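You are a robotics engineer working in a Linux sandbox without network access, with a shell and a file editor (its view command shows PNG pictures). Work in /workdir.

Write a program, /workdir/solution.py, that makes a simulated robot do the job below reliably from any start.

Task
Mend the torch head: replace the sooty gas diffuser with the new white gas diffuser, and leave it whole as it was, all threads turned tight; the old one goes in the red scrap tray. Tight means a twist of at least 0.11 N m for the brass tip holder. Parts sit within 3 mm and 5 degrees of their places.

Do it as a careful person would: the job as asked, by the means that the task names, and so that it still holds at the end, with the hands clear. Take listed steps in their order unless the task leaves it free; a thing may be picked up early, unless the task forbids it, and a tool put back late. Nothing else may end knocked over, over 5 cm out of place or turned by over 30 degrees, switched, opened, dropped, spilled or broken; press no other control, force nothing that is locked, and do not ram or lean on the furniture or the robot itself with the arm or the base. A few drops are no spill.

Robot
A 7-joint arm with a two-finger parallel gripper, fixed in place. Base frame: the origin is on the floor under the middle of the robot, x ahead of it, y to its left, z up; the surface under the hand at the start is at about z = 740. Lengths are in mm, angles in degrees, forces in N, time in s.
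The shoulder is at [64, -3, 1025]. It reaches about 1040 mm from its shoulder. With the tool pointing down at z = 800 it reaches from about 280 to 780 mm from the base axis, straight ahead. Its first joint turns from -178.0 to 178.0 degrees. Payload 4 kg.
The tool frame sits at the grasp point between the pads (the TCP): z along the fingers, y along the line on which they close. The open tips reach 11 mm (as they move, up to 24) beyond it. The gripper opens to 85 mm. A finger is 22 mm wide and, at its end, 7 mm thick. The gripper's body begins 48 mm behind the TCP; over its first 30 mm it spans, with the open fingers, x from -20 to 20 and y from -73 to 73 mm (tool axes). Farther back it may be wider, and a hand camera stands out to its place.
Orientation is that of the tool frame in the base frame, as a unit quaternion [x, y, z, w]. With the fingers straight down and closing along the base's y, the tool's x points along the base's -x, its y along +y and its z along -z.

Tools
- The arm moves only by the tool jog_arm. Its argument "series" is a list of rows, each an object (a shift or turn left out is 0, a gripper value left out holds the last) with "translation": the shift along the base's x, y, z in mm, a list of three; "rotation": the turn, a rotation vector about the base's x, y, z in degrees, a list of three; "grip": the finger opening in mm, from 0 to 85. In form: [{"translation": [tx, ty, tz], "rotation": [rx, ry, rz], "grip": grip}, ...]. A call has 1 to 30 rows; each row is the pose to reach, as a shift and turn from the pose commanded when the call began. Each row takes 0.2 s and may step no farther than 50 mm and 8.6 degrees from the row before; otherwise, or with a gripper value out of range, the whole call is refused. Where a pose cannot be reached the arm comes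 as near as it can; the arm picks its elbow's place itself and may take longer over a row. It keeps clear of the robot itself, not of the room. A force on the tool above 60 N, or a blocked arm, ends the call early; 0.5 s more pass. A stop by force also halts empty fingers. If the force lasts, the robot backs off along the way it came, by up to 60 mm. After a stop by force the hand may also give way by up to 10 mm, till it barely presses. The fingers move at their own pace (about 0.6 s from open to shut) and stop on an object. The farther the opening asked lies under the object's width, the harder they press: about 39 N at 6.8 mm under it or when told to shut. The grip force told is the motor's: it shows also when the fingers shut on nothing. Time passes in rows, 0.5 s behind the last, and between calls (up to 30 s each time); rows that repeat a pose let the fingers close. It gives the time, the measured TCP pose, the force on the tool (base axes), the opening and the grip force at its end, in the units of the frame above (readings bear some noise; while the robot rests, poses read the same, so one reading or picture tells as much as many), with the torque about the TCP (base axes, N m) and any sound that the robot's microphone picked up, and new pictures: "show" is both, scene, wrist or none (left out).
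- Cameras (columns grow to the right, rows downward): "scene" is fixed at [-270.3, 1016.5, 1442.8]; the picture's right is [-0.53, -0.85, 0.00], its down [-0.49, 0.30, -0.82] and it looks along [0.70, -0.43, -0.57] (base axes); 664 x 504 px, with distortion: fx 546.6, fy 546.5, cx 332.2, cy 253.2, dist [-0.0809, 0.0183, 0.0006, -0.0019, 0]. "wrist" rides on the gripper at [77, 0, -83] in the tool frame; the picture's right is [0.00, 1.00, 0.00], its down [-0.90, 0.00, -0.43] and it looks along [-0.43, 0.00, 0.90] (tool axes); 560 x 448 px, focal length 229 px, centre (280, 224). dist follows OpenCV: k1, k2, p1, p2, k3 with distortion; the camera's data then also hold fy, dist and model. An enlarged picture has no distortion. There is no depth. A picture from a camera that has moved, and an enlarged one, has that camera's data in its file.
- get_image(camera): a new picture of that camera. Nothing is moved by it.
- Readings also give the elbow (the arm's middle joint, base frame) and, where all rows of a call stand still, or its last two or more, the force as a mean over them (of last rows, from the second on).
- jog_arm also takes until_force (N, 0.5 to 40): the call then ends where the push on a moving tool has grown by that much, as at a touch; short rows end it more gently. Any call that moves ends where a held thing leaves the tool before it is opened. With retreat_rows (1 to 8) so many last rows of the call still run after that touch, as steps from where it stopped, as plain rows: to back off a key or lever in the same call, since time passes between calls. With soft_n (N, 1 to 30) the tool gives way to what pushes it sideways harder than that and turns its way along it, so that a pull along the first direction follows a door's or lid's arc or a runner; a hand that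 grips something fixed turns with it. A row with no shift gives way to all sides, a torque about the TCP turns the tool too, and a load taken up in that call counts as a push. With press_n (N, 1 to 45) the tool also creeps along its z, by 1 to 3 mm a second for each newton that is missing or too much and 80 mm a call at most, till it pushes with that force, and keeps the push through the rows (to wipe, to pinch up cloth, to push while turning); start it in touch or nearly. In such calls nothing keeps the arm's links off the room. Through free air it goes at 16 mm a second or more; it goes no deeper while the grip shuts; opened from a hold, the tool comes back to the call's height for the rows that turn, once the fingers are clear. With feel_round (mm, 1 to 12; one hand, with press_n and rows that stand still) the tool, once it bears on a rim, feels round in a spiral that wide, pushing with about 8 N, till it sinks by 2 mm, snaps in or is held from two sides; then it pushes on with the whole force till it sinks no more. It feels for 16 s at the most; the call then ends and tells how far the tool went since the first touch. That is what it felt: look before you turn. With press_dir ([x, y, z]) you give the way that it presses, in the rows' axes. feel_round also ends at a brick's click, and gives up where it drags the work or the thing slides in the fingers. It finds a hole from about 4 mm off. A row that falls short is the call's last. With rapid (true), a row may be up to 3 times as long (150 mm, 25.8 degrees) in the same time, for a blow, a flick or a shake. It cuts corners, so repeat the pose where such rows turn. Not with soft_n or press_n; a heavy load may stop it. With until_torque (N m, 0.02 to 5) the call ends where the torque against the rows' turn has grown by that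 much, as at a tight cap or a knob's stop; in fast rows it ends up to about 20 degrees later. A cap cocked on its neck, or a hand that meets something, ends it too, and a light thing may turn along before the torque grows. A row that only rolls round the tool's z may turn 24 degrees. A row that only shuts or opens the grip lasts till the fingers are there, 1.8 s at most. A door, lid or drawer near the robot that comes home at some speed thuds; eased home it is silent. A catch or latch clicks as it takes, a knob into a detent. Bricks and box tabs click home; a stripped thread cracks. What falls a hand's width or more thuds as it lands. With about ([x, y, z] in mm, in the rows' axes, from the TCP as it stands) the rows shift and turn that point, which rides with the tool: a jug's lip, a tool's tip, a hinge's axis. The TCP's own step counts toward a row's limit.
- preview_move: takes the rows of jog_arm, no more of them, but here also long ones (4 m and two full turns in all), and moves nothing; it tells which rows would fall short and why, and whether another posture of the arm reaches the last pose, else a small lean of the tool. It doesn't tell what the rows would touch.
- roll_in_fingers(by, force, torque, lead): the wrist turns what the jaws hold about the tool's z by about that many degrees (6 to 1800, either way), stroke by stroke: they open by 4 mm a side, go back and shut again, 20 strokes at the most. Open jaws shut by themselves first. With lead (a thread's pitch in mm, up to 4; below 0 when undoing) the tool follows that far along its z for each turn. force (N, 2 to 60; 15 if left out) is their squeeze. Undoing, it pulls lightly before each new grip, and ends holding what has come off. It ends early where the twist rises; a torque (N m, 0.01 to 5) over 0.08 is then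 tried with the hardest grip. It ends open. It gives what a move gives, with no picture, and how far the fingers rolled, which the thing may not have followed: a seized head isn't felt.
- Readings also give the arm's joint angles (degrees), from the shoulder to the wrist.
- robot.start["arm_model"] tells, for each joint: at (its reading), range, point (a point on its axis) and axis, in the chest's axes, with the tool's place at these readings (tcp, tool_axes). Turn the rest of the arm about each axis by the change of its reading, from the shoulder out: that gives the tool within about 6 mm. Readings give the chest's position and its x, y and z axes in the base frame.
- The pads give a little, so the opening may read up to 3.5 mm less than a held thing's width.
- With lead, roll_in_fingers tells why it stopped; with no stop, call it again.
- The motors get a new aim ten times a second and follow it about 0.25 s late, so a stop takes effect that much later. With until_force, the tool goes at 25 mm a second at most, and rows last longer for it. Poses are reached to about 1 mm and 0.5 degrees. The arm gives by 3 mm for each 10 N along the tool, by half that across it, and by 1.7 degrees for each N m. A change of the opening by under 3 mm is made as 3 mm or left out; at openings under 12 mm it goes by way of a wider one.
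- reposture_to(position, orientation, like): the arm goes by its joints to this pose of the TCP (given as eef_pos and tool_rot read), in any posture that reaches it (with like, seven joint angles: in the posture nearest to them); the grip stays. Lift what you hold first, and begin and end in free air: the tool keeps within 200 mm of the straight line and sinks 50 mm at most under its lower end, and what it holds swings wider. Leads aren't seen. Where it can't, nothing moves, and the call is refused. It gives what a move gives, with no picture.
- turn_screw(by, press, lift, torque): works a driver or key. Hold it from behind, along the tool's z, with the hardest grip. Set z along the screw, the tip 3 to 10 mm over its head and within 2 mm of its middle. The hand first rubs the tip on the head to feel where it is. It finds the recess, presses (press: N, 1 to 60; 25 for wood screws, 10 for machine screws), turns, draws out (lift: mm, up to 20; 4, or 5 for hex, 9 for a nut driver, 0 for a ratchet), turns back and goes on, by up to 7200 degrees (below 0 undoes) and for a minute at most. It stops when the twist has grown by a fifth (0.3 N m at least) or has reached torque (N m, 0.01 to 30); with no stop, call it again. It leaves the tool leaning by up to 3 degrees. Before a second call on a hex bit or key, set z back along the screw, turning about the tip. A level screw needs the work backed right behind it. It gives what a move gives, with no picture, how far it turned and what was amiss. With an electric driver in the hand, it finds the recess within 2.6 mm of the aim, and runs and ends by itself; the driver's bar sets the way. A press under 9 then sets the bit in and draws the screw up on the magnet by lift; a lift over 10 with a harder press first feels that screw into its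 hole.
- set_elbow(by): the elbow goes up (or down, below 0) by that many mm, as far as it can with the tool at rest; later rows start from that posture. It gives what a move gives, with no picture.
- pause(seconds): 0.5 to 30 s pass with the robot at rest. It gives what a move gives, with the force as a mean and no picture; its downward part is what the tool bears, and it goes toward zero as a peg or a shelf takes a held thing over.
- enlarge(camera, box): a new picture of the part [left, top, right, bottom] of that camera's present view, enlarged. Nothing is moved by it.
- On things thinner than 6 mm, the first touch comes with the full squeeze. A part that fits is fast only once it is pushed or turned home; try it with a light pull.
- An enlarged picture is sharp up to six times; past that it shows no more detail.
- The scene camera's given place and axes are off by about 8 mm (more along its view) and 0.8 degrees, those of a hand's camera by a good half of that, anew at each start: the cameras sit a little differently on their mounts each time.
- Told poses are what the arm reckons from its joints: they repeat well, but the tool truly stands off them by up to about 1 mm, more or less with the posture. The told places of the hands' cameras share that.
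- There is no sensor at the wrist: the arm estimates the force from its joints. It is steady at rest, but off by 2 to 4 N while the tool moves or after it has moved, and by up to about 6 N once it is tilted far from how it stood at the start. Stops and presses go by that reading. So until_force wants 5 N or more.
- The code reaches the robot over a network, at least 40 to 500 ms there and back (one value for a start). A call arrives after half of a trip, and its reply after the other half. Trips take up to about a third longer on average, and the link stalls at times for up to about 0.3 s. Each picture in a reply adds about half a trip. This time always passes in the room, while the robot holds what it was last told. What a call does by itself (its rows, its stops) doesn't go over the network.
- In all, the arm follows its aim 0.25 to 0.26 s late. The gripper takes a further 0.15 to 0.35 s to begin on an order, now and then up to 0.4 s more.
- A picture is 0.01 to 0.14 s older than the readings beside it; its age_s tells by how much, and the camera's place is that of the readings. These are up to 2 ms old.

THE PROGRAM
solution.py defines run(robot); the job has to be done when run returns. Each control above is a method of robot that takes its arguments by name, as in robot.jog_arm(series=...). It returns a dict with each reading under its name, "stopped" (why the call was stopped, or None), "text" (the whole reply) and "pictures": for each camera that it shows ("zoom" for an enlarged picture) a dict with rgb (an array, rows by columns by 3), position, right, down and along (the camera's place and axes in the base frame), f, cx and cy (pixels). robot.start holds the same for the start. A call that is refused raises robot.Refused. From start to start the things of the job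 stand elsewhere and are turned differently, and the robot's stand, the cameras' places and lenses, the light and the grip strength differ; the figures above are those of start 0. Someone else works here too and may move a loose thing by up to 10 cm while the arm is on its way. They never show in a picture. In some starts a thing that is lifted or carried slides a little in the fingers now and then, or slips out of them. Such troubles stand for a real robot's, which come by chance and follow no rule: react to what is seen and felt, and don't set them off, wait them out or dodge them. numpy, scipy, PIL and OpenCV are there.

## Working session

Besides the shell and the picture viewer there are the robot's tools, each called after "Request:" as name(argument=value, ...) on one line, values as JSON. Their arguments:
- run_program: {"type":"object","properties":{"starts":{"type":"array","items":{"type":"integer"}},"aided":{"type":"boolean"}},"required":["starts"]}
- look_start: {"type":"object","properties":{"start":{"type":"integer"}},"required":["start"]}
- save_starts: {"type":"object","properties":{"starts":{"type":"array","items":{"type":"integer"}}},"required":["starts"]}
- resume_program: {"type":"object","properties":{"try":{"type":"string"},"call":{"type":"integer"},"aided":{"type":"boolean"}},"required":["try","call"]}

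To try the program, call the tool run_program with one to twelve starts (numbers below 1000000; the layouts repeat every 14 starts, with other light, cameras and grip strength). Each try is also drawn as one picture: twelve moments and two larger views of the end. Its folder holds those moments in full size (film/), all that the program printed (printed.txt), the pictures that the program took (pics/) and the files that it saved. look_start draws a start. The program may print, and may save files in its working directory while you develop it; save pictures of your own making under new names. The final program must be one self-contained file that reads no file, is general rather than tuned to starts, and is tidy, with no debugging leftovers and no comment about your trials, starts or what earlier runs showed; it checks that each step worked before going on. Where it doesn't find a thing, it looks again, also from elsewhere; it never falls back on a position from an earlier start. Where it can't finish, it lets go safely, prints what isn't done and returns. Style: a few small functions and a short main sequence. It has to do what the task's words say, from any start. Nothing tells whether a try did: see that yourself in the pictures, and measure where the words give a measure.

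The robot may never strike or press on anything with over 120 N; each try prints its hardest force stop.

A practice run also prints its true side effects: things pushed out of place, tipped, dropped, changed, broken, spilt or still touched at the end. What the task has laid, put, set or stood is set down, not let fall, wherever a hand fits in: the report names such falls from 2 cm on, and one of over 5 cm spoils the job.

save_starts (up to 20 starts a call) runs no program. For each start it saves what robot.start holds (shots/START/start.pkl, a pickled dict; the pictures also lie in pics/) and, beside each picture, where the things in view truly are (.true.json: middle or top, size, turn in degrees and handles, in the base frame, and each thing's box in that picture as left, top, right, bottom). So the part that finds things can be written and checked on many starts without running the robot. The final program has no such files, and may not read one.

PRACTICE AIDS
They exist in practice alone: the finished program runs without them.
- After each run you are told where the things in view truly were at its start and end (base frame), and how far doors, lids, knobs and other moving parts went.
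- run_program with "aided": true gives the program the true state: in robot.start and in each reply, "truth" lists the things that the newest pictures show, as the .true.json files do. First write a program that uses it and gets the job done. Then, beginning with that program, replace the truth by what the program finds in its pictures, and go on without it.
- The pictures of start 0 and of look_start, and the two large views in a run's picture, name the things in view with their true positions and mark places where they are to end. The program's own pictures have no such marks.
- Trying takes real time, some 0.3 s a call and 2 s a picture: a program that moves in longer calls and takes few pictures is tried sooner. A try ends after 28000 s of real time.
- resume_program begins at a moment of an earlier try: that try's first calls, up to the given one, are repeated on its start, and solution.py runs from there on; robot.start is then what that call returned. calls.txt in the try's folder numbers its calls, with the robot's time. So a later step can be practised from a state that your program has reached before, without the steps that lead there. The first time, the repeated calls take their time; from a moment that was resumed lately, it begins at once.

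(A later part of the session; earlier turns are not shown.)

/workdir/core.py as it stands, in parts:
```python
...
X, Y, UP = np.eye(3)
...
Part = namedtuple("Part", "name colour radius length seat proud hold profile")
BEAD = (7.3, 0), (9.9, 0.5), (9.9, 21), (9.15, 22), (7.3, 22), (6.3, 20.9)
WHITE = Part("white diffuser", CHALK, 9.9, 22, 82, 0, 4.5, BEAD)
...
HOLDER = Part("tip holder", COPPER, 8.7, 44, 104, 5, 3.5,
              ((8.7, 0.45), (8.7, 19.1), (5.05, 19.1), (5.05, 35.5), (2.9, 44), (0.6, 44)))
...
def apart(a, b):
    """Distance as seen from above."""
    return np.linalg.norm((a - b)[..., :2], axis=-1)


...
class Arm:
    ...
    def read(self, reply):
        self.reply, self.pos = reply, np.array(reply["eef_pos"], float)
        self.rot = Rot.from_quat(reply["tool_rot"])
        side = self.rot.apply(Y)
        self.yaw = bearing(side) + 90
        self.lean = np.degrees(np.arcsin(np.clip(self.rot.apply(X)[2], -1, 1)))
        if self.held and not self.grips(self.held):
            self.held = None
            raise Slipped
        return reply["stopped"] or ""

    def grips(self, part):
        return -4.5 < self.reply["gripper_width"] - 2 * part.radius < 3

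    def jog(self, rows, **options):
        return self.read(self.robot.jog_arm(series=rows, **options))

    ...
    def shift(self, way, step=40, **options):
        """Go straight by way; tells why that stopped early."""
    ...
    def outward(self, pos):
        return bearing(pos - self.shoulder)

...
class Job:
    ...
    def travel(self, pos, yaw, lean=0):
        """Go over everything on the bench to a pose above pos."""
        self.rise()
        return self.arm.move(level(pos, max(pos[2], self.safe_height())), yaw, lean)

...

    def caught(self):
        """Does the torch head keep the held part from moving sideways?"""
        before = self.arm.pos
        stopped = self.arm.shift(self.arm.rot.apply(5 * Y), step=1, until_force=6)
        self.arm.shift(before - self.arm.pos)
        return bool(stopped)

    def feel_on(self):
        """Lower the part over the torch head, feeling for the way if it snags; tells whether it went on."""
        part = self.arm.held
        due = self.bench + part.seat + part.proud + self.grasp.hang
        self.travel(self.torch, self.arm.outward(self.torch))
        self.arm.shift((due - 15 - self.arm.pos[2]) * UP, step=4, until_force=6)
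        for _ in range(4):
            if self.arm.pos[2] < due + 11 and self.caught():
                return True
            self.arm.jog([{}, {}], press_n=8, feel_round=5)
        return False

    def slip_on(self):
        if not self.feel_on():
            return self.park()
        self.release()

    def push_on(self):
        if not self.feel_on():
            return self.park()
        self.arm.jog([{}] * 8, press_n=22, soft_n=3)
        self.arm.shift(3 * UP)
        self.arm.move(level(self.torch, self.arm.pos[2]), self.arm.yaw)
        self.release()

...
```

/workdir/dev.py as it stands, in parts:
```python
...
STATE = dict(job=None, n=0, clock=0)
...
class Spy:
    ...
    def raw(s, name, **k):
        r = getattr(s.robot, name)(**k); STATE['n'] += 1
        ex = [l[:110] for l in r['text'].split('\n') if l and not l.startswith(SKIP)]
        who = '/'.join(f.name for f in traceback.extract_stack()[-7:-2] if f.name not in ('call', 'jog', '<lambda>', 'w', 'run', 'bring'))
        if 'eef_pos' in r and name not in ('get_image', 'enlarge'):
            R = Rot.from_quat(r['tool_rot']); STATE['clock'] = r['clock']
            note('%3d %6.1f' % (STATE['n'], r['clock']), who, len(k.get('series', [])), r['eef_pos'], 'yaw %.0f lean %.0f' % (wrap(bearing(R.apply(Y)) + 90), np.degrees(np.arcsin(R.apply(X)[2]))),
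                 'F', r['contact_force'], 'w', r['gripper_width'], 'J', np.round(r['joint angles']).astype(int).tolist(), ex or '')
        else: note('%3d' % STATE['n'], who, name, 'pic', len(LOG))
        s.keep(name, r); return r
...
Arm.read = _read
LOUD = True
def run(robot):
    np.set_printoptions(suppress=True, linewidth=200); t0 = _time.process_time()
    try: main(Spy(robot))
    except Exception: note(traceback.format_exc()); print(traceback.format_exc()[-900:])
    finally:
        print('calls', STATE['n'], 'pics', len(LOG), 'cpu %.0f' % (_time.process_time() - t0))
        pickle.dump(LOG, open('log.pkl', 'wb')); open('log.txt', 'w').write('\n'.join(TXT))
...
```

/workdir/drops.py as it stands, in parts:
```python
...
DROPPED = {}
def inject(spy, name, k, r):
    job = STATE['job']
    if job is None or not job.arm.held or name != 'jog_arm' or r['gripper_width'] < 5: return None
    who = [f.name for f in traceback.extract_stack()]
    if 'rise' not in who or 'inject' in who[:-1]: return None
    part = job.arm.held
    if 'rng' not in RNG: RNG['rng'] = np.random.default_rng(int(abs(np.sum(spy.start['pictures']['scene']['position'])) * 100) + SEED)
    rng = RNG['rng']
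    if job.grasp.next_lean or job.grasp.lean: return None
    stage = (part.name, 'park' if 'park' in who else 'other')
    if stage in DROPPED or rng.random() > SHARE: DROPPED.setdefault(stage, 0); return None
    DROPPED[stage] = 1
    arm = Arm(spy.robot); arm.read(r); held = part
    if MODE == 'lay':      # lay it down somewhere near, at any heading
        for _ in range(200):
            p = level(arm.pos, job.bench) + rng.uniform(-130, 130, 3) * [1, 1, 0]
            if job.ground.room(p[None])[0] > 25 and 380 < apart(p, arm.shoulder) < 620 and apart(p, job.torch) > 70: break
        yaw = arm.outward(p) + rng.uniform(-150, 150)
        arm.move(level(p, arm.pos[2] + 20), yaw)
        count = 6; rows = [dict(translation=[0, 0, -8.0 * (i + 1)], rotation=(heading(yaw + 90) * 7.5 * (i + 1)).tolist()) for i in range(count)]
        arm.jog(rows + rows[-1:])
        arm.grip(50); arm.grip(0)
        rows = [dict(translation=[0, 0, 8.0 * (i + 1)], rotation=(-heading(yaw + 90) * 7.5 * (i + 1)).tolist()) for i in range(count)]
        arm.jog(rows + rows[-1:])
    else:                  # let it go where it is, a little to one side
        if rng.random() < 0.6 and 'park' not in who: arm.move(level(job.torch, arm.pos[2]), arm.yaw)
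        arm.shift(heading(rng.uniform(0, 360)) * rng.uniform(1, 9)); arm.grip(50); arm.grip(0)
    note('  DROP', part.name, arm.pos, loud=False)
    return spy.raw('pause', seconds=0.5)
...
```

View /workdir/v/a.png

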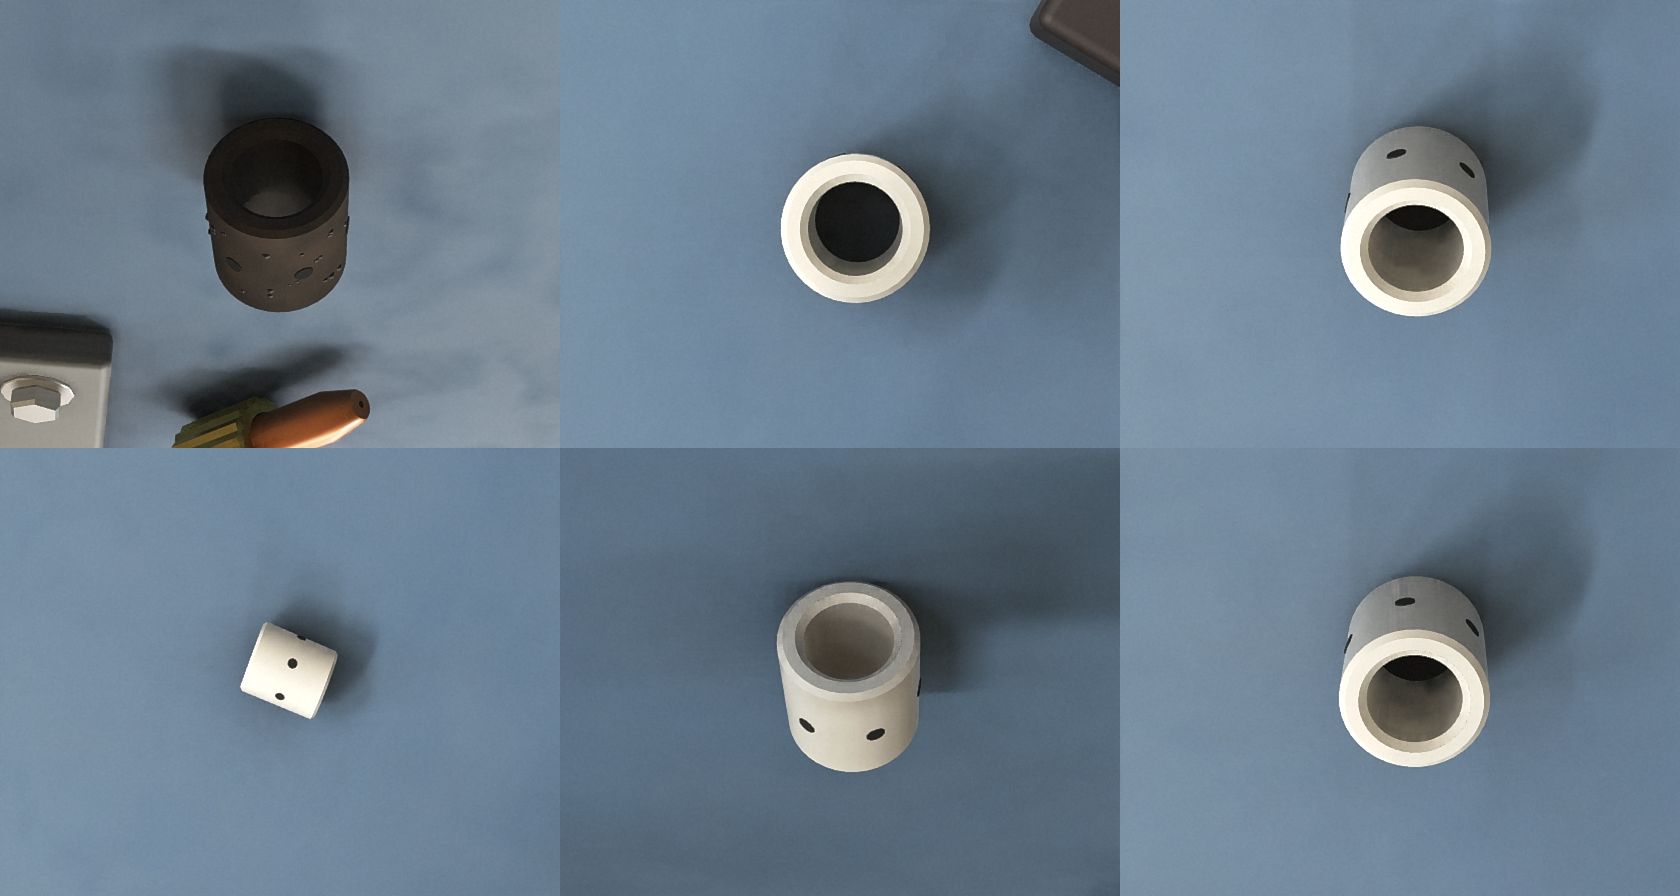

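```bash
cd /workdir && cat > ed.py <<'E'
class Ed:
    def __init__(s,f='core.py'): s.f=f; s.s=open(f).read()
    def rep(s,a,b):
        assert s.s.count(a)==1,(s.s.count(a),a)
        s.s=s.s.replace(a,b)
    def between(s,a,b,new):
        i=s.s.index(a); j=s.s.index(b,i); s.s=s.s[:i]+new+s.s[j:]
    def save(s): open(s.f,'w').write(s.s)
E
python3 - <<'E'
from ed import Ed
e=Ed()
e.rep("BEAD = (7.3, 0), (9.9, 0.5), (9.9, 21), (9.15, 22), (7.3, 22), (6.3, 20.9)","BEAD = (6.3, 1.1), (7.3, 0), (9.15, 0), (9.9, 1), (9.9, 21), (9.15, 22), (7.3, 22), (6.3, 20.9)")
e.between('    def caught(self)','    def slip_on','''    def caught(self):
        """Does the torch head keep the held part from moving sideways?"""
        before, way = self.arm.pos, self.arm.rot.apply(6 * Y)
        self.arm.shift(way, step=2)
        moved = apart(self.arm.pos, before)
        self.arm.shift(-way, step=2)
        return moved < 4

    def feel_on(self):
        """Lower the part over the torch head, feeling for the way if it snags; tells whether it went on."""
        part = self.arm.held
        due = self.bench + part.seat + part.proud + self.grasp.hang
        self.travel(self.torch, self.arm.outward(self.torch))
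        for _ in range(4):
            self.arm.shift((due - 15 - self.arm.pos[2]) * UP, step=4, until_force=6)
            if self.arm.pos[2] < due + 11 and (part != HOLDER or self.caught()):
                return True
            if not self.arm.jog([{}, {}], press_n=8, feel_round=5):
                self.arm.jog([{}] * 5, soft_n=1)
        return False

''')
e.rep('''        self.arm.jog([{}] * 8, press_n=22, soft_n=3)
        self.arm.shift(3 * UP)
''','''        self.arm.shift(-35 * UP, step=2, until_force=22)
''')
e.rep('''        if self.held and not self.grips(self.held):
            self.held = None
            raise Slipped
        return reply["stopped"] or ""
''','''        stopped = reply["stopped"] or ""
        if self.held and ("left the tool" in stopped or not self.grips(self.held)):
            self.held = None
            raise Slipped
        return stopped
''')
e.save()
d=Ed('drops.py')
d.rep("def inject(spy, name, k, r):\n","def inject(spy, name, k, r):\n    try: return inject_(spy, name, k, r)\n    except Stuck: return spy.raw('pause', seconds=0.5)\ndef inject_(spy, name, k, r):\n")
d.rep("'inject' in who[:-1]","'inject_' in who[:-1]")
d.save()
d=Ed('dev.py')
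d.rep("'%3d %6.1f' % (STATE['n'], r['clock'])","'%3d %6.1f %4d' % (STATE['n'], r['clock'], _time.time() - T0)")
d.rep("LOUD = True\n","LOUD = True\nT0 = _time.time()\n")
d.rep("'cpu %.0f' % (_time.process_time() - t0))","'cpu %.0f' % (_time.process_time() - t0), 'real %.0f' % (_time.time() - T0))")
d.save()
E
(cat core.py dev.py drops.py; echo "MODE='lay'; SHARE=0.6; SEED=1") > solution.py; nproc
```

```text
2
```

Request:
run_program(starts=[2,7,11,13], aided=true)

```text
start 2: the program ran to its end; ended at 571 s after 217 calls; force stops 0; side effects: none; picture: runs/021_start2/film.png
truly, at the start (base frame, mm): white gas diffuser middle [628.0, 78.0, 751.0], turned 138.0 degrees; copper gas nozzle middle [535.0, -125.0, 850.0], turned 0.0 degrees; red scrap tray top [535.0, -455.0, 743.0], turned -90.0 degrees; peg block middle [535.0, 155.0, 753.0], turned 90.0 degrees
truly, at the end (base frame, mm): white gas diffuser middle [535.0, -125.0, 833.0], turned -23.0 degrees; brass tip holder middle [471.0, -320.0, 748.0], turned -110.0 degrees; copper gas nozzle middle [566.0, -235.0, 780.0], turned -105.0 degrees; sooty gas diffuser middle [536.0, -451.0, 755.0], turned 15.0 degrees; red scrap tray top [535.0, -455.0, 743.0], turned -90.0 degrees; red scrap tray middle [535.0, -455.0, 752.0], turned -90.0 degrees
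  SLIP at call 40 [556.0, -252.8, 995.3] 0.0
  SLIP at call 55 [518.4, -247.0, 919.0] 0.0
  SLIP at call 91 [580.7, 16.5, 921.0] 0.0
  114 tip h [ 480 -316  749] top 100 [-82, 0, 0, 55]
  132 tip h [ 471 -320  749] top -162 [19, 55, -35, 0]
  140 tip h [ 471 -320  749] top -162 [19, 55, -35, 0]
  148 tip h [ 471 -321  749] top -162 [19, 55, -35, 0]
  156 tip h [ 471 -321  749] top -162 [19, 55, -35, 0]
  164 tip h [ 471 -320  749] top -162 [19, 55, -35, 0]
  172 tip h [ 471 -320  749] top -162 [19, 55, -35, 0]
  180 tip h [ 471 -320  749] top -162 [19, 55, -35, 0]
  188 tip h [ 471 -321  749] top -162 [19, 55, -35, 0]
  196 tip h [ 471 -320  749] top -162 [19, 55, -35, 0]
Stopped: the tip holder would not go where it belongs. Not done: screw the tip holder tight; push the nozzle home.
calls 201 pics 67 cpu 22 real 528

start 7: the program ran to its end; ended at 1000 s after 386 calls; force stops 0; side effects: none; picture: runs/021_start7/film.png
truly, at the start (base frame, mm): white gas diffuser middle [234.0, 764.0, 751.0], turned -108.0 degrees; copper gas nozzle middle [396.0, 502.0, 850.0], turned 45.0 degrees; red scrap tray top [629.0, 269.0, 743.0], turned -45.0 degrees; red scrap tray middle [629.0, 269.0, 752.0], turned -45.0 degrees
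truly, at the end (base frame, mm): brass tip holder middle [396.0, 502.0, 866.0], turned 111.0 degrees; copper gas nozzle middle [396.0, 503.0, 850.0], turned -118.0 degrees; sooty gas diffuser middle [628.0, 272.0, 755.0], turned 32.0 degrees; red scrap tray top [629.0, 269.0, 743.0], turned -45.0 degrees; peg block middle [198.0, 700.0, 753.0], turned 135.0 degrees; red scrap tray middle [629.0, 269.0, 752.0], turned -45.0 degrees; leaflet middle [421.0, 907.0, 873.0], turned -26.0 degrees
  SLIP at call 40 [456.8, 381.4, 833.6] 22.1
  SLIP at call 78 [516.7, 383.0, 937.6] 0.0
  102 white [233 764 752] top -77 [-17, 20, 20, 0]
  SLIP at call 131 [176.0, 522.1, 921.9] 0.0
  135 white [181 526 757] top 71 [69, -35, 55, 0]
  172 tip h [532 383 750] top -37 [-37, 0, 0, -35]
  SLIP at call 183 [489.1, 347.8, 900.1] 0.0
  187 tip h [468 307 750] top -158 [24, 55, -35, 0]
  195 tip h [468 307 750] top -158 [23, 55, -35, 0]
  203 tip h [468 307 750] top -158 [23, 55, -35, 0]
  211 tip h [468 307 750] top -158 [23, 55, -35, 0]
  257 nozzl [326 453 755] top -168 [13, 45, 45, 55]
  275 nozzl [275 488 755] top 137 [-48, 55, -35, 0]
  SLIP at call 310 [290.9, 396.2, 980.1] 0.0
  332 nozzl [273 571 755] top -155 [27, 55, -35, 0]
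The torch head is mended.
calls 369 pics 109 cpu 48 real 971

start 11: the program ran to its end; ended at 500 s after 244 calls; force stops 0; side effects: none; picture: runs/021_start11/film.png
truly, at the start (base frame, mm): white gas diffuser middle [438.0, -31.0, 751.0], turned -105.0 degrees; copper gas nozzle middle [535.0, -75.0, 850.0], turned 0.0 degrees; red scrap tray top [535.0, -405.0, 743.0], turned -90.0 degrees; peg block middle [535.0, 205.0, 753.0], turned 90.0 degrees
truly, at the end (base frame, mm): white gas diffuser middle [535.0, -75.0, 833.0], turned -144.0 degrees; brass tip holder middle [568.0, -97.0, 768.0], turned 140.0 degrees; copper gas nozzle middle [595.0, -195.0, 780.0], turned -8.0 degrees; sooty gas diffuser middle [537.0, -405.0, 755.0], turned 11.0 degrees; red scrap tray top [535.0, -405.0, 743.0], turned -90.0 degrees; peg block middle [535.0, 205.0, 753.0], turned 90.0 degrees; red scrap tray middle [535.0, -405.0, 752.0], turned -90.0 degrees; leaflet middle [788.0, 239.0, 873.0], turned -102.0 degrees
  SLIP at call 61 [550.3, -86.2, 904.6] 0.0
  131 tip h [509 -54 750] top -108 [-109, 45, 45, -35]
  139 tip h [568 -87 763] top 10 [-5, 20, 20, 0]
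  153 tip h [509 -57 750] top -101 [-101, 45, 45, -35]
  162 tip h [523 -76 763] top 9 [-67, 50, 50, 0]
  174 tip h [566 -84 763] top 9 [-6, 20, 20, 0]
  204 tip h [ 571 -100  750] top -167 [13, -25, -25, 55]
  212 tip h [573 -83 750] top -172 [8, -25, -25, 55]
  222 tip h [506 -58 750] top -100 [-100, 45, 45, -35]
  230 tip h [579 -88 750] top -178 [2, -25, -25, 55]
  238 tip h [572 -85 750] top -173 [7, -25, -25, 55]
Stopped: the tip holder would not go where it belongs. Not done: screw the tip holder tight; push the nozzle home.
calls 243 pics 109 cpu 42 real 516

start 13: the program ran to its end; ended at 938 s after 338 calls; force stops 0; side effects: none; picture: runs/021_start13/film.png
truly, at the start (base frame, mm): white gas diffuser middle [342.0, 488.0, 751.0], turned 40.0 degrees; copper gas nozzle middle [431.0, 467.0, 850.0], turned 45.0 degrees; red scrap tray top [665.0, 233.0, 743.0], turned -45.0 degrees
truly, at the end (base frame, mm): brass tip holder middle [431.0, 467.0, 866.0], turned 177.0 degrees; copper gas nozzle middle [432.0, 467.0, 850.0], turned 39.0 degrees; sooty gas diffuser middle [666.0, 235.0, 755.0], turned 90.0 degrees; red scrap tray top [665.0, 233.0, 743.0], turned -45.0 degrees; peg block middle [233.0, 665.0, 753.0], turned 135.0 degrees; red scrap tray middle [665.0, 233.0, 752.0], turned -45.0 degrees; leaflet middle [433.0, 871.0, 873.0], turned -48.0 degrees
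  SLIP at call 57 [518.0, 405.3, 945.8] 0.0
  SLIP at call 70 [322.4, 557.4, 922.3] 0.0
  SLIP at call 109 [228.4, 593.0, 922.1] 0.0
  113 white [196 488 756] top 73 [71, -35, 55, 0]
  150 tip h [535 444 750] top -159 [21, 0, 0, 55]
  168 tip h [293 508 750] top 156 [-26, 55, -35, 0]
  SLIP at call 197 [200.7, 537.2, 934.3] 0.0
  201 tip h [198 609 750] top -165 [15, 55, -35, 0]
  SLIP at call 213 [177.9, 540.6, 789.6] 10.1
  218 tip h [141 404 755] top 90 [-94, 55, -35, 0]
  226 tip h [169 428 750] top -171 [10, 0, 0, 55]
  SLIP at call 236 [168.2, 434.8, 839.9] 0.0
  241 tip h [171 431 750] top -173 [7, 0, 0, 55]
  SLIP at call 252 [171.5, 439.5, 900.1] 0.0
  256 tip h [190 416 750] top -131 [51, 55, -35, 0]
The torch head is mended.
calls 317 pics 75 cpu 26 real 890
```

```bash
cd /workdir && cat > lg.sh <<'E'
#!/bin/bash
# lg.sh run from to
awk -v a=$2 -v b=$3 '{ if ($1 ~ /^[0-9]+$/) n=$1; if (n>=a && n<=b) print }' runs/$1/log.txt | grep -v 'cred False' | sed 's/; the commanded.*//; s/the force on the tool changed by as much as was asked/TOUCH/; s/take_from_bench/tfb/; s/take_from_torch/tft/' | grep -v 'get_image\|loose' | cut -c1-${4:-230}
E
chmod +x lg.sh; ./lg.sh 021_start2 113 142; echo; ./lg.sh 021_start7 185 222
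```

```text
114 locate/search/zoom enlarge pic 38
     cred True fit 0.54 col 0.90 tip holder [ 480.5 -315.8  751.3] ax [0.49 0.87 0.  ] err [ 0.5 -0.8  2.3] tilt 90
  LOCATE 114 tip holder [ 480.2 -315.5  749.1] ax [0.49 0.87 0.  ] err [ 0.2 -0.5  0.1] tilt 90
   grasp [ 477. -322.  766.] [240, 0, 0, 55, 26]
115  377.5  368 tfb/grip 1 [468.1, -306.9, 1039.9] yaw -37 lean -0 F [0.7, 0.4, -1.0] w 59.9 J [-40, 29, -5, 70, 2, 82, -2] 
116  380.8  370 tfb/travel/move 12 [476.7, -322.2, 897.2] yaw -119 lean 0 F [0.2, 0.0, -0.9] w 59.9 J [-30, 37, 13, 83, -9, 61, -74] 
117  384.3  373 tfb/shift 2 [476.1, -321.6, 831.3] yaw -119 lean 0 F [1.0, -0.1, -0.7] w 59.9 J [-30, 42, 13, 87, -11, 52, -73] 
118 tfb/zoom enlarge pic 39
     cred True fit 0.52 col 0.87 tip holder [ 479.8 -315.6  749.7] ax [0.49 0.87 0.  ] err [-0.2 -0.6  0.7] tilt 90
119  386.9  375 tfb/grip 1 [476.2, -321.7, 831.8] yaw -119 lean 0 F [1.1, 0.1, -0.5] w 31.3 J [-30, 42, 13, 87, -11, 52, -73] 
120  388.2  375 tfb/move 2 [476.0, -321.5, 830.9] yaw -120 lean 0 F [0.3, 0.3, 0.2] w 31.3 J [-30, 42, 13, 87, -11, 52, -73] 
121  391.7  378 tfb/shift 13 [476.9, -322.0, 766.6] yaw -120 lean 0 F [0.4, 0.4, -0.2] w 31.3 J [-31, 48, 12, 90, -13, 44, -72] 
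122  393.1  378 tfb/close_on/grip 1 [476.9, -321.9, 766.6] yaw -120 lean 0 F [0.2, 0.3, 0.0] w 16.7 J [-31, 48, 12, 90, -13, 44, -72] 
123  394.8  380 tfb/close_on/shift 4 [477.0, -322.2, 778.6] yaw -120 lean 0 F [0.3, 0.4, -1.9] w 16.7 J [-31, 47, 12, 89, -13, 45, -72] 
   spot [ 477. -322.  766.] 340
124  397.3  383 park/travel/rise/shift 7 [476.3, -322.1, 899.7] yaw -120 lean 0 F [-0.4, 0.3, -1.4] w 16.7 J [-30, 37, 14, 83, -9, 61, -74] 
125  401.1  387 park/travel/move 14 [477.7, -321.8, 899.3] yaw -20 lean 0 F [0.2, 0.4, -1.2] w 16.7 J [-45, 38, -12, 82, 8, 61, 11] 
126  406.4  394 park/lower/shift 3 [477.0, -322.1, 786.4] yaw -20 lean 0 F [0.5, 0.3, -0.8] w 16.7 J [-44, 47, -10, 88, 10, 46, 10] 
127  409.2  397 park/lower/shift 14 [477.1, -321.9, 766.5] yaw -20 lean 0 F [-0.5, 0.5, -0.1] w 16.7 J [-43, 49, -9, 89, 10, 43, 9] ['stopped in row 10: TOUCH
128  410.7  398 park/release/grip 1 [477.2, -322.0, 766.4] yaw -20 lean 0 F [0.0, 0.4, -0.2] w 32.1 J [-43, 49, -9, 89, 10, 43, 10] 
129  413.0  400 park/release/rise/shift 7 [477.2, -322.1, 897.3] yaw -20 lean 0 F [0.4, 0.1, -0.7] w 32.1 J [-44, 38, -11, 82, 8, 61, 12] 
130  414.9  401 search/survey/travel/move 5 [465.6, -312.5, 1040.4] yaw -38 lean -0 F [0.0, 0.9, -0.9] w 32.1 J [-42, 29, -6, 69, 3, 82, -2] 
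132 locate/search/zoom enlarge pic 41
     cred True fit 0.48 col 0.89 tip holder [ 471.4 -320.4  750.2] ax [-0.94  0.33  0.  ] err [ 0.4 -0.4  2.2] tilt 90
  LOCATE 132 tip holder [ 471.3 -320.3  749.1] ax [-0.94  0.33  0.  ] err [ 0.3 -0.3  1.1] tilt 90
   grasp [ 465. -318.  765.] [340, 55, -35, 0, 29]
133  418.1  404 tfb/grip 1 [465.6, -312.6, 1040.1] yaw -38 lean -0 F [0.2, 0.8, -0.9] w 59.9 J [-42, 29, -6, 69, 3, 82, -2] 
134  421.4  406 tfb/travel/move 9 [413.8, -300.6, 897.8] yaw -20 lean 55 F [0.3, -1.1, -1.2] w 59.9 J [-101, 46, -57, 143, 2, -35, 48] 
135  426.1  408 tfb/shift 3 [415.5, -299.7, 802.6] yaw -20 lean 55 F [0.5, -0.3, -0.7] w 59.9 J [-93, 65, -44, 143, 10, -52, 55] 
136 tfb/zoom enlarge pic 42
137  428.7  410 survey/travel/rise/shift 5 [414.6, -299.9, 897.5] yaw -20 lean 55 F [0.7, -1.1, -2.0] w 59.9 J [-101, 46, -57, 143, 2, -35, 47] 
138  431.9  412 search/survey/travel/move 9 [459.7, -310.6, 1040.8] yaw -38 lean 0 F [0.7, 0.8, -0.7] w 59.9 J [-41, 28, -5, 71, 2, 81, -1] 
140 locate/search/zoom enlarge pic 44
     cred True fit 0.47 col 0.89 tip holder [ 471.5 -320.4  750.7] ax [-0.94  0.34  0.  ] err [ 0.5 -0.4  2.7] tilt 90
  LOCATE 140 tip holder [ 471.2 -320.2  749.1] ax [-0.94  0.34  0.  ] err [ 0.2 -0.2  1.1] tilt 90
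   grasp [ 465. -318.  765.] [340, 55, -35, 0, 29]
141  435.0  416 tfb/grip 1 [459.7, -311.0, 1040.3] yaw -38 lean 0 F [0.7, 0.3, -0.1] w 59.9 J [-41, 28, -5, 71, 2, 81, -1] 
142  438.2  418 tfb/travel/move 9 [414.4, -299.9, 897.5] yaw -20 lean 55 F [0.5, -0.2, -0.2] w 59.9 J [-101, 47, -57, 143, 2, -35, 48] 

185  490.7  524 search/survey/travel/move 6 [477.2, 339.1, 1041.5] yaw 39 lean 0 F [0.3, -0.5, 0.4] w 0.0 J [49, 32, 19, 64, -10, 85, 7] 
187 locate/search/zoom enlarge pic 62
     cred True fit 0.45 col 0.77 tip holder [468.5 307.5 752. ] ax [-0.5  -0.87  0.  ] err [-0.5  0.5  3. ] tilt 90
  LOCATE 187 tip holder [468.1 307.  749.8] ax [-0.5  -0.87  0.  ] err [-0.9  0.   0.8] tilt 90
   grasp [465. 301. 766.] [60, 55, -35, 0, 29]
188  493.8  527 tfb/grip 1 [477.3, 339.1, 1041.0] yaw 39 lean 0 F [0.4, -0.5, 0.5] w 60.1 J [49, 33, 19, 64, -10, 85, 7] 
189  498.2  530 tfb/travel/move 9 [438.0, 253.5, 898.2] yaw 61 lean 55 F [1.0, 1.9, 1.5] w 60.1 J [15, 31, 10, 142, -119, 55, 168] 
190  502.8  534 tfb/shift 3 [438.0, 255.2, 803.6] yaw 61 lean 55 F [2.0, 1.0, 3.0] w 60.1 J [30, 55, 30, 143, -126, 83, 175] 
191 tfb/zoom enlarge pic 63
192  505.0  536 survey/travel/rise/shift 5 [438.7, 254.8, 898.2] yaw 61 lean 55 F [0.7, 0.6, -0.6] w 60.1 J [34, 34, 36, 143, -114, 68, 161] 
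193  508.8  539 search/survey/travel/move 9 [456.1, 298.4, 1040.7] yaw 37 lean 0 F [-0.7, 2.1, 0.4] w 60.1 J [68, 32, 54, 75, -25, 85, 21] 
195 locate/search/zoom enlarge pic 65
     cred True fit 0.44 col 0.81 tip holder [468.7 306.9 751.4] ax [-0.5  -0.87  0.  ] err [-0.3 -0.1  2.4] tilt 90
  LOCATE 195 tip holder [468.5 306.8 749.8] ax [-0.5  -0.87  0.  ] err [-0.5 -0.2  0.8] tilt 90
   grasp [465. 301. 766.] [60, 55, -35, 0, 29]
196  511.1  542 tfb/grip 1 [456.1, 298.5, 1040.6] yaw 37 lean 0 F [-0.6, 2.0, 0.4] w 60.1 J [67, 32, 54, 75, -25, 85, 21] 
197  515.0  543 tfb/travel/move 9 [438.4, 253.9, 899.0] yaw 60 lean 55 F [1.2, 1.6, 1.7] w 60.1 J [37, 35, 40, 143, -114, 70, 160] 
198  519.5  546 tfb/shift 3 [438.4, 254.7, 802.3] yaw 60 lean 55 F [1.2, 3.4, 2.8] w 60.1 J [32, 57, 34, 143, -126, 86, 173] 
199 tfb/zoom enlarge pic 66
200  521.8  548 survey/travel/rise/shift 5 [438.2, 254.2, 898.8] yaw 60 lean 55 F [-1.0, 0.6, 0.8] w 60.1 J [37, 35, 40, 143, -114, 70, 160] 
201  525.5  550 search/survey/travel/move 9 [456.5, 298.3, 1040.8] yaw 37 lean 0 F [-0.8, 0.9, 1.0] w 60.1 J [69, 34, 59, 75, -28, 87, 24] 
203 locate/search/zoom enlarge pic 68
     cred True fit 0.45 col 0.80 tip holder [468.2 306.8 750.5] ax [-0.5  -0.86  0.  ] err [-0.8 -0.2  1.5] tilt 90
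  LOCATE 203 tip holder [468.1 306.7 749.8] ax [-0.5  -0.86  0.  ] err [-0.9 -0.3  0.8] tilt 90
   grasp [465. 301. 766.] [60, 55, -35, 0, 29]
204  527.8  554 tfb/grip 1 [456.4, 298.3, 1040.7] yaw 37 lean 0 F [-1.0, 1.0, 1.0] w 60.1 J [69, 34, 59, 75, -29, 87, 24] 
205  531.5  558 tfb/travel/move 9 [437.7, 254.7, 897.9] yaw 60 lean 55 F [-0.1, 1.7, 1.3] w 60.1 J [41, 36, 45, 144, -114, 72, 158] 
206  536.0  562 tfb/shift 3 [438.1, 254.4, 803.4] yaw 60 lean 55 F [-0.6, 2.3, 2.5] w 60.1 J [35, 58, 38, 144, -126, 88, 171] 
207 tfb/zoom enlarge pic 69
208  538.2  564 survey/travel/rise/shift 5 [437.4, 254.5, 898.2] yaw 60 lean 55 F [0.9, 1.7, 0.6] w 60.1 J [41, 36, 45, 144, -114, 72, 158] 
209  541.8  567 search/survey/travel/move 9 [456.9, 297.7, 1041.3] yaw 37 lean 0 F [-1.3, 0.4, 0.9] w 60.1 J [71, 36, 65, 75, -32, 89, 27] 
211 locate/search/zoom enlarge pic 71
     cred True fit 0.45 col 0.81 tip holder [468.5 306.7 750.2] ax [-0.5  -0.86  0.  ] err [-0.5 -0.3  1.2] tilt 90
  LOCATE 211 tip holder [468.4 306.7 749.8] ax [-0.5  -0.86  0.  ] err [-0.6 -0.3  0.8] tilt 90
   grasp [465. 301. 766.] [60, 55, -35, 0, 29]
212  544.2  570 tfb/grip 1 [456.7, 297.8, 1041.2] yaw 37 lean -0 F [-1.2, 0.1, 1.0] w 60.1 J [71, 36, 65, 75, -32, 89, 27] 
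213  547.7  572 tfb/travel/move 9 [437.5, 254.1, 898.2] yaw 60 lean 55 F [0.7, 2.8, 1.3] w 60.1 J [44, 39, 50, 144, -114, 77, 157] 
214  552.2  575 tfb/shift 3 [439.1, 254.8, 802.6] yaw 60 lean 55 F [-0.5, 2.0, 2.2] w 60.1 J [38, 60, 41, 144, -126, 91, 169] 
215 tfb/zoom enlarge pic 72
     cred True fit 0.43 col 0.90 tip holder [468.1 307.1 748.1] ax [-0.49 -0.87  0.  ] err [-0.9  0.1 -0.9] tilt 90
216  554.1  577 tfb/grip 1 [438.7, 254.9, 802.7] yaw 60 lean 55 F [-0.3, 2.0, 2.0] w 31.2 J [38, 60, 41, 144, -126, 91, 169] 
217  555.3  578 tfb/move 2 [437.6, 254.1, 804.0] yaw 60 lean 55 F [2.2, 2.8, 1.4] w 31.2 J [38, 60, 41, 144, -126, 92, 170] 
218  558.8  580 tfb/shift 14 [464.1, 300.4, 765.7] yaw 60 lean 55 F [-0.6, 1.1, 1.3] w 31.2 J [43, 64, 36, 136, -136, 86, 164] 
219  560.1  581 tfb/close_on/grip 1 [464.1, 300.3, 765.9] yaw 60 lean 55 F [-0.5, 1.1, 1.3] w 17.7 J [43, 64, 36, 136, -136, 86, 164] 
220  561.7  582 tfb/close_on/shift 4 [463.9, 300.4, 778.0] yaw 60 lean 55 F [-0.1, 0.8, -0.9] w 17.7 J [44, 62, 37, 136, -135, 85, 163] 
   spot [464. 300. 770.] 40
221  564.0  585 park/travel/rise/shift 7 [464.3, 299.8, 903.9] yaw 60 lean 55 F [1.8, 2.2, -1.9] w 17.7 J [49, 37, 46, 137, -119, 68, 150] 
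222  568.0  590 park/travel/move 13 [463.5, 301.3, 902.8] yaw 40 lean -35 F [-2.2, -1.9, -1.7] w 17.7 J [50, 66, 48, 40, -31, 118, 20] 
```

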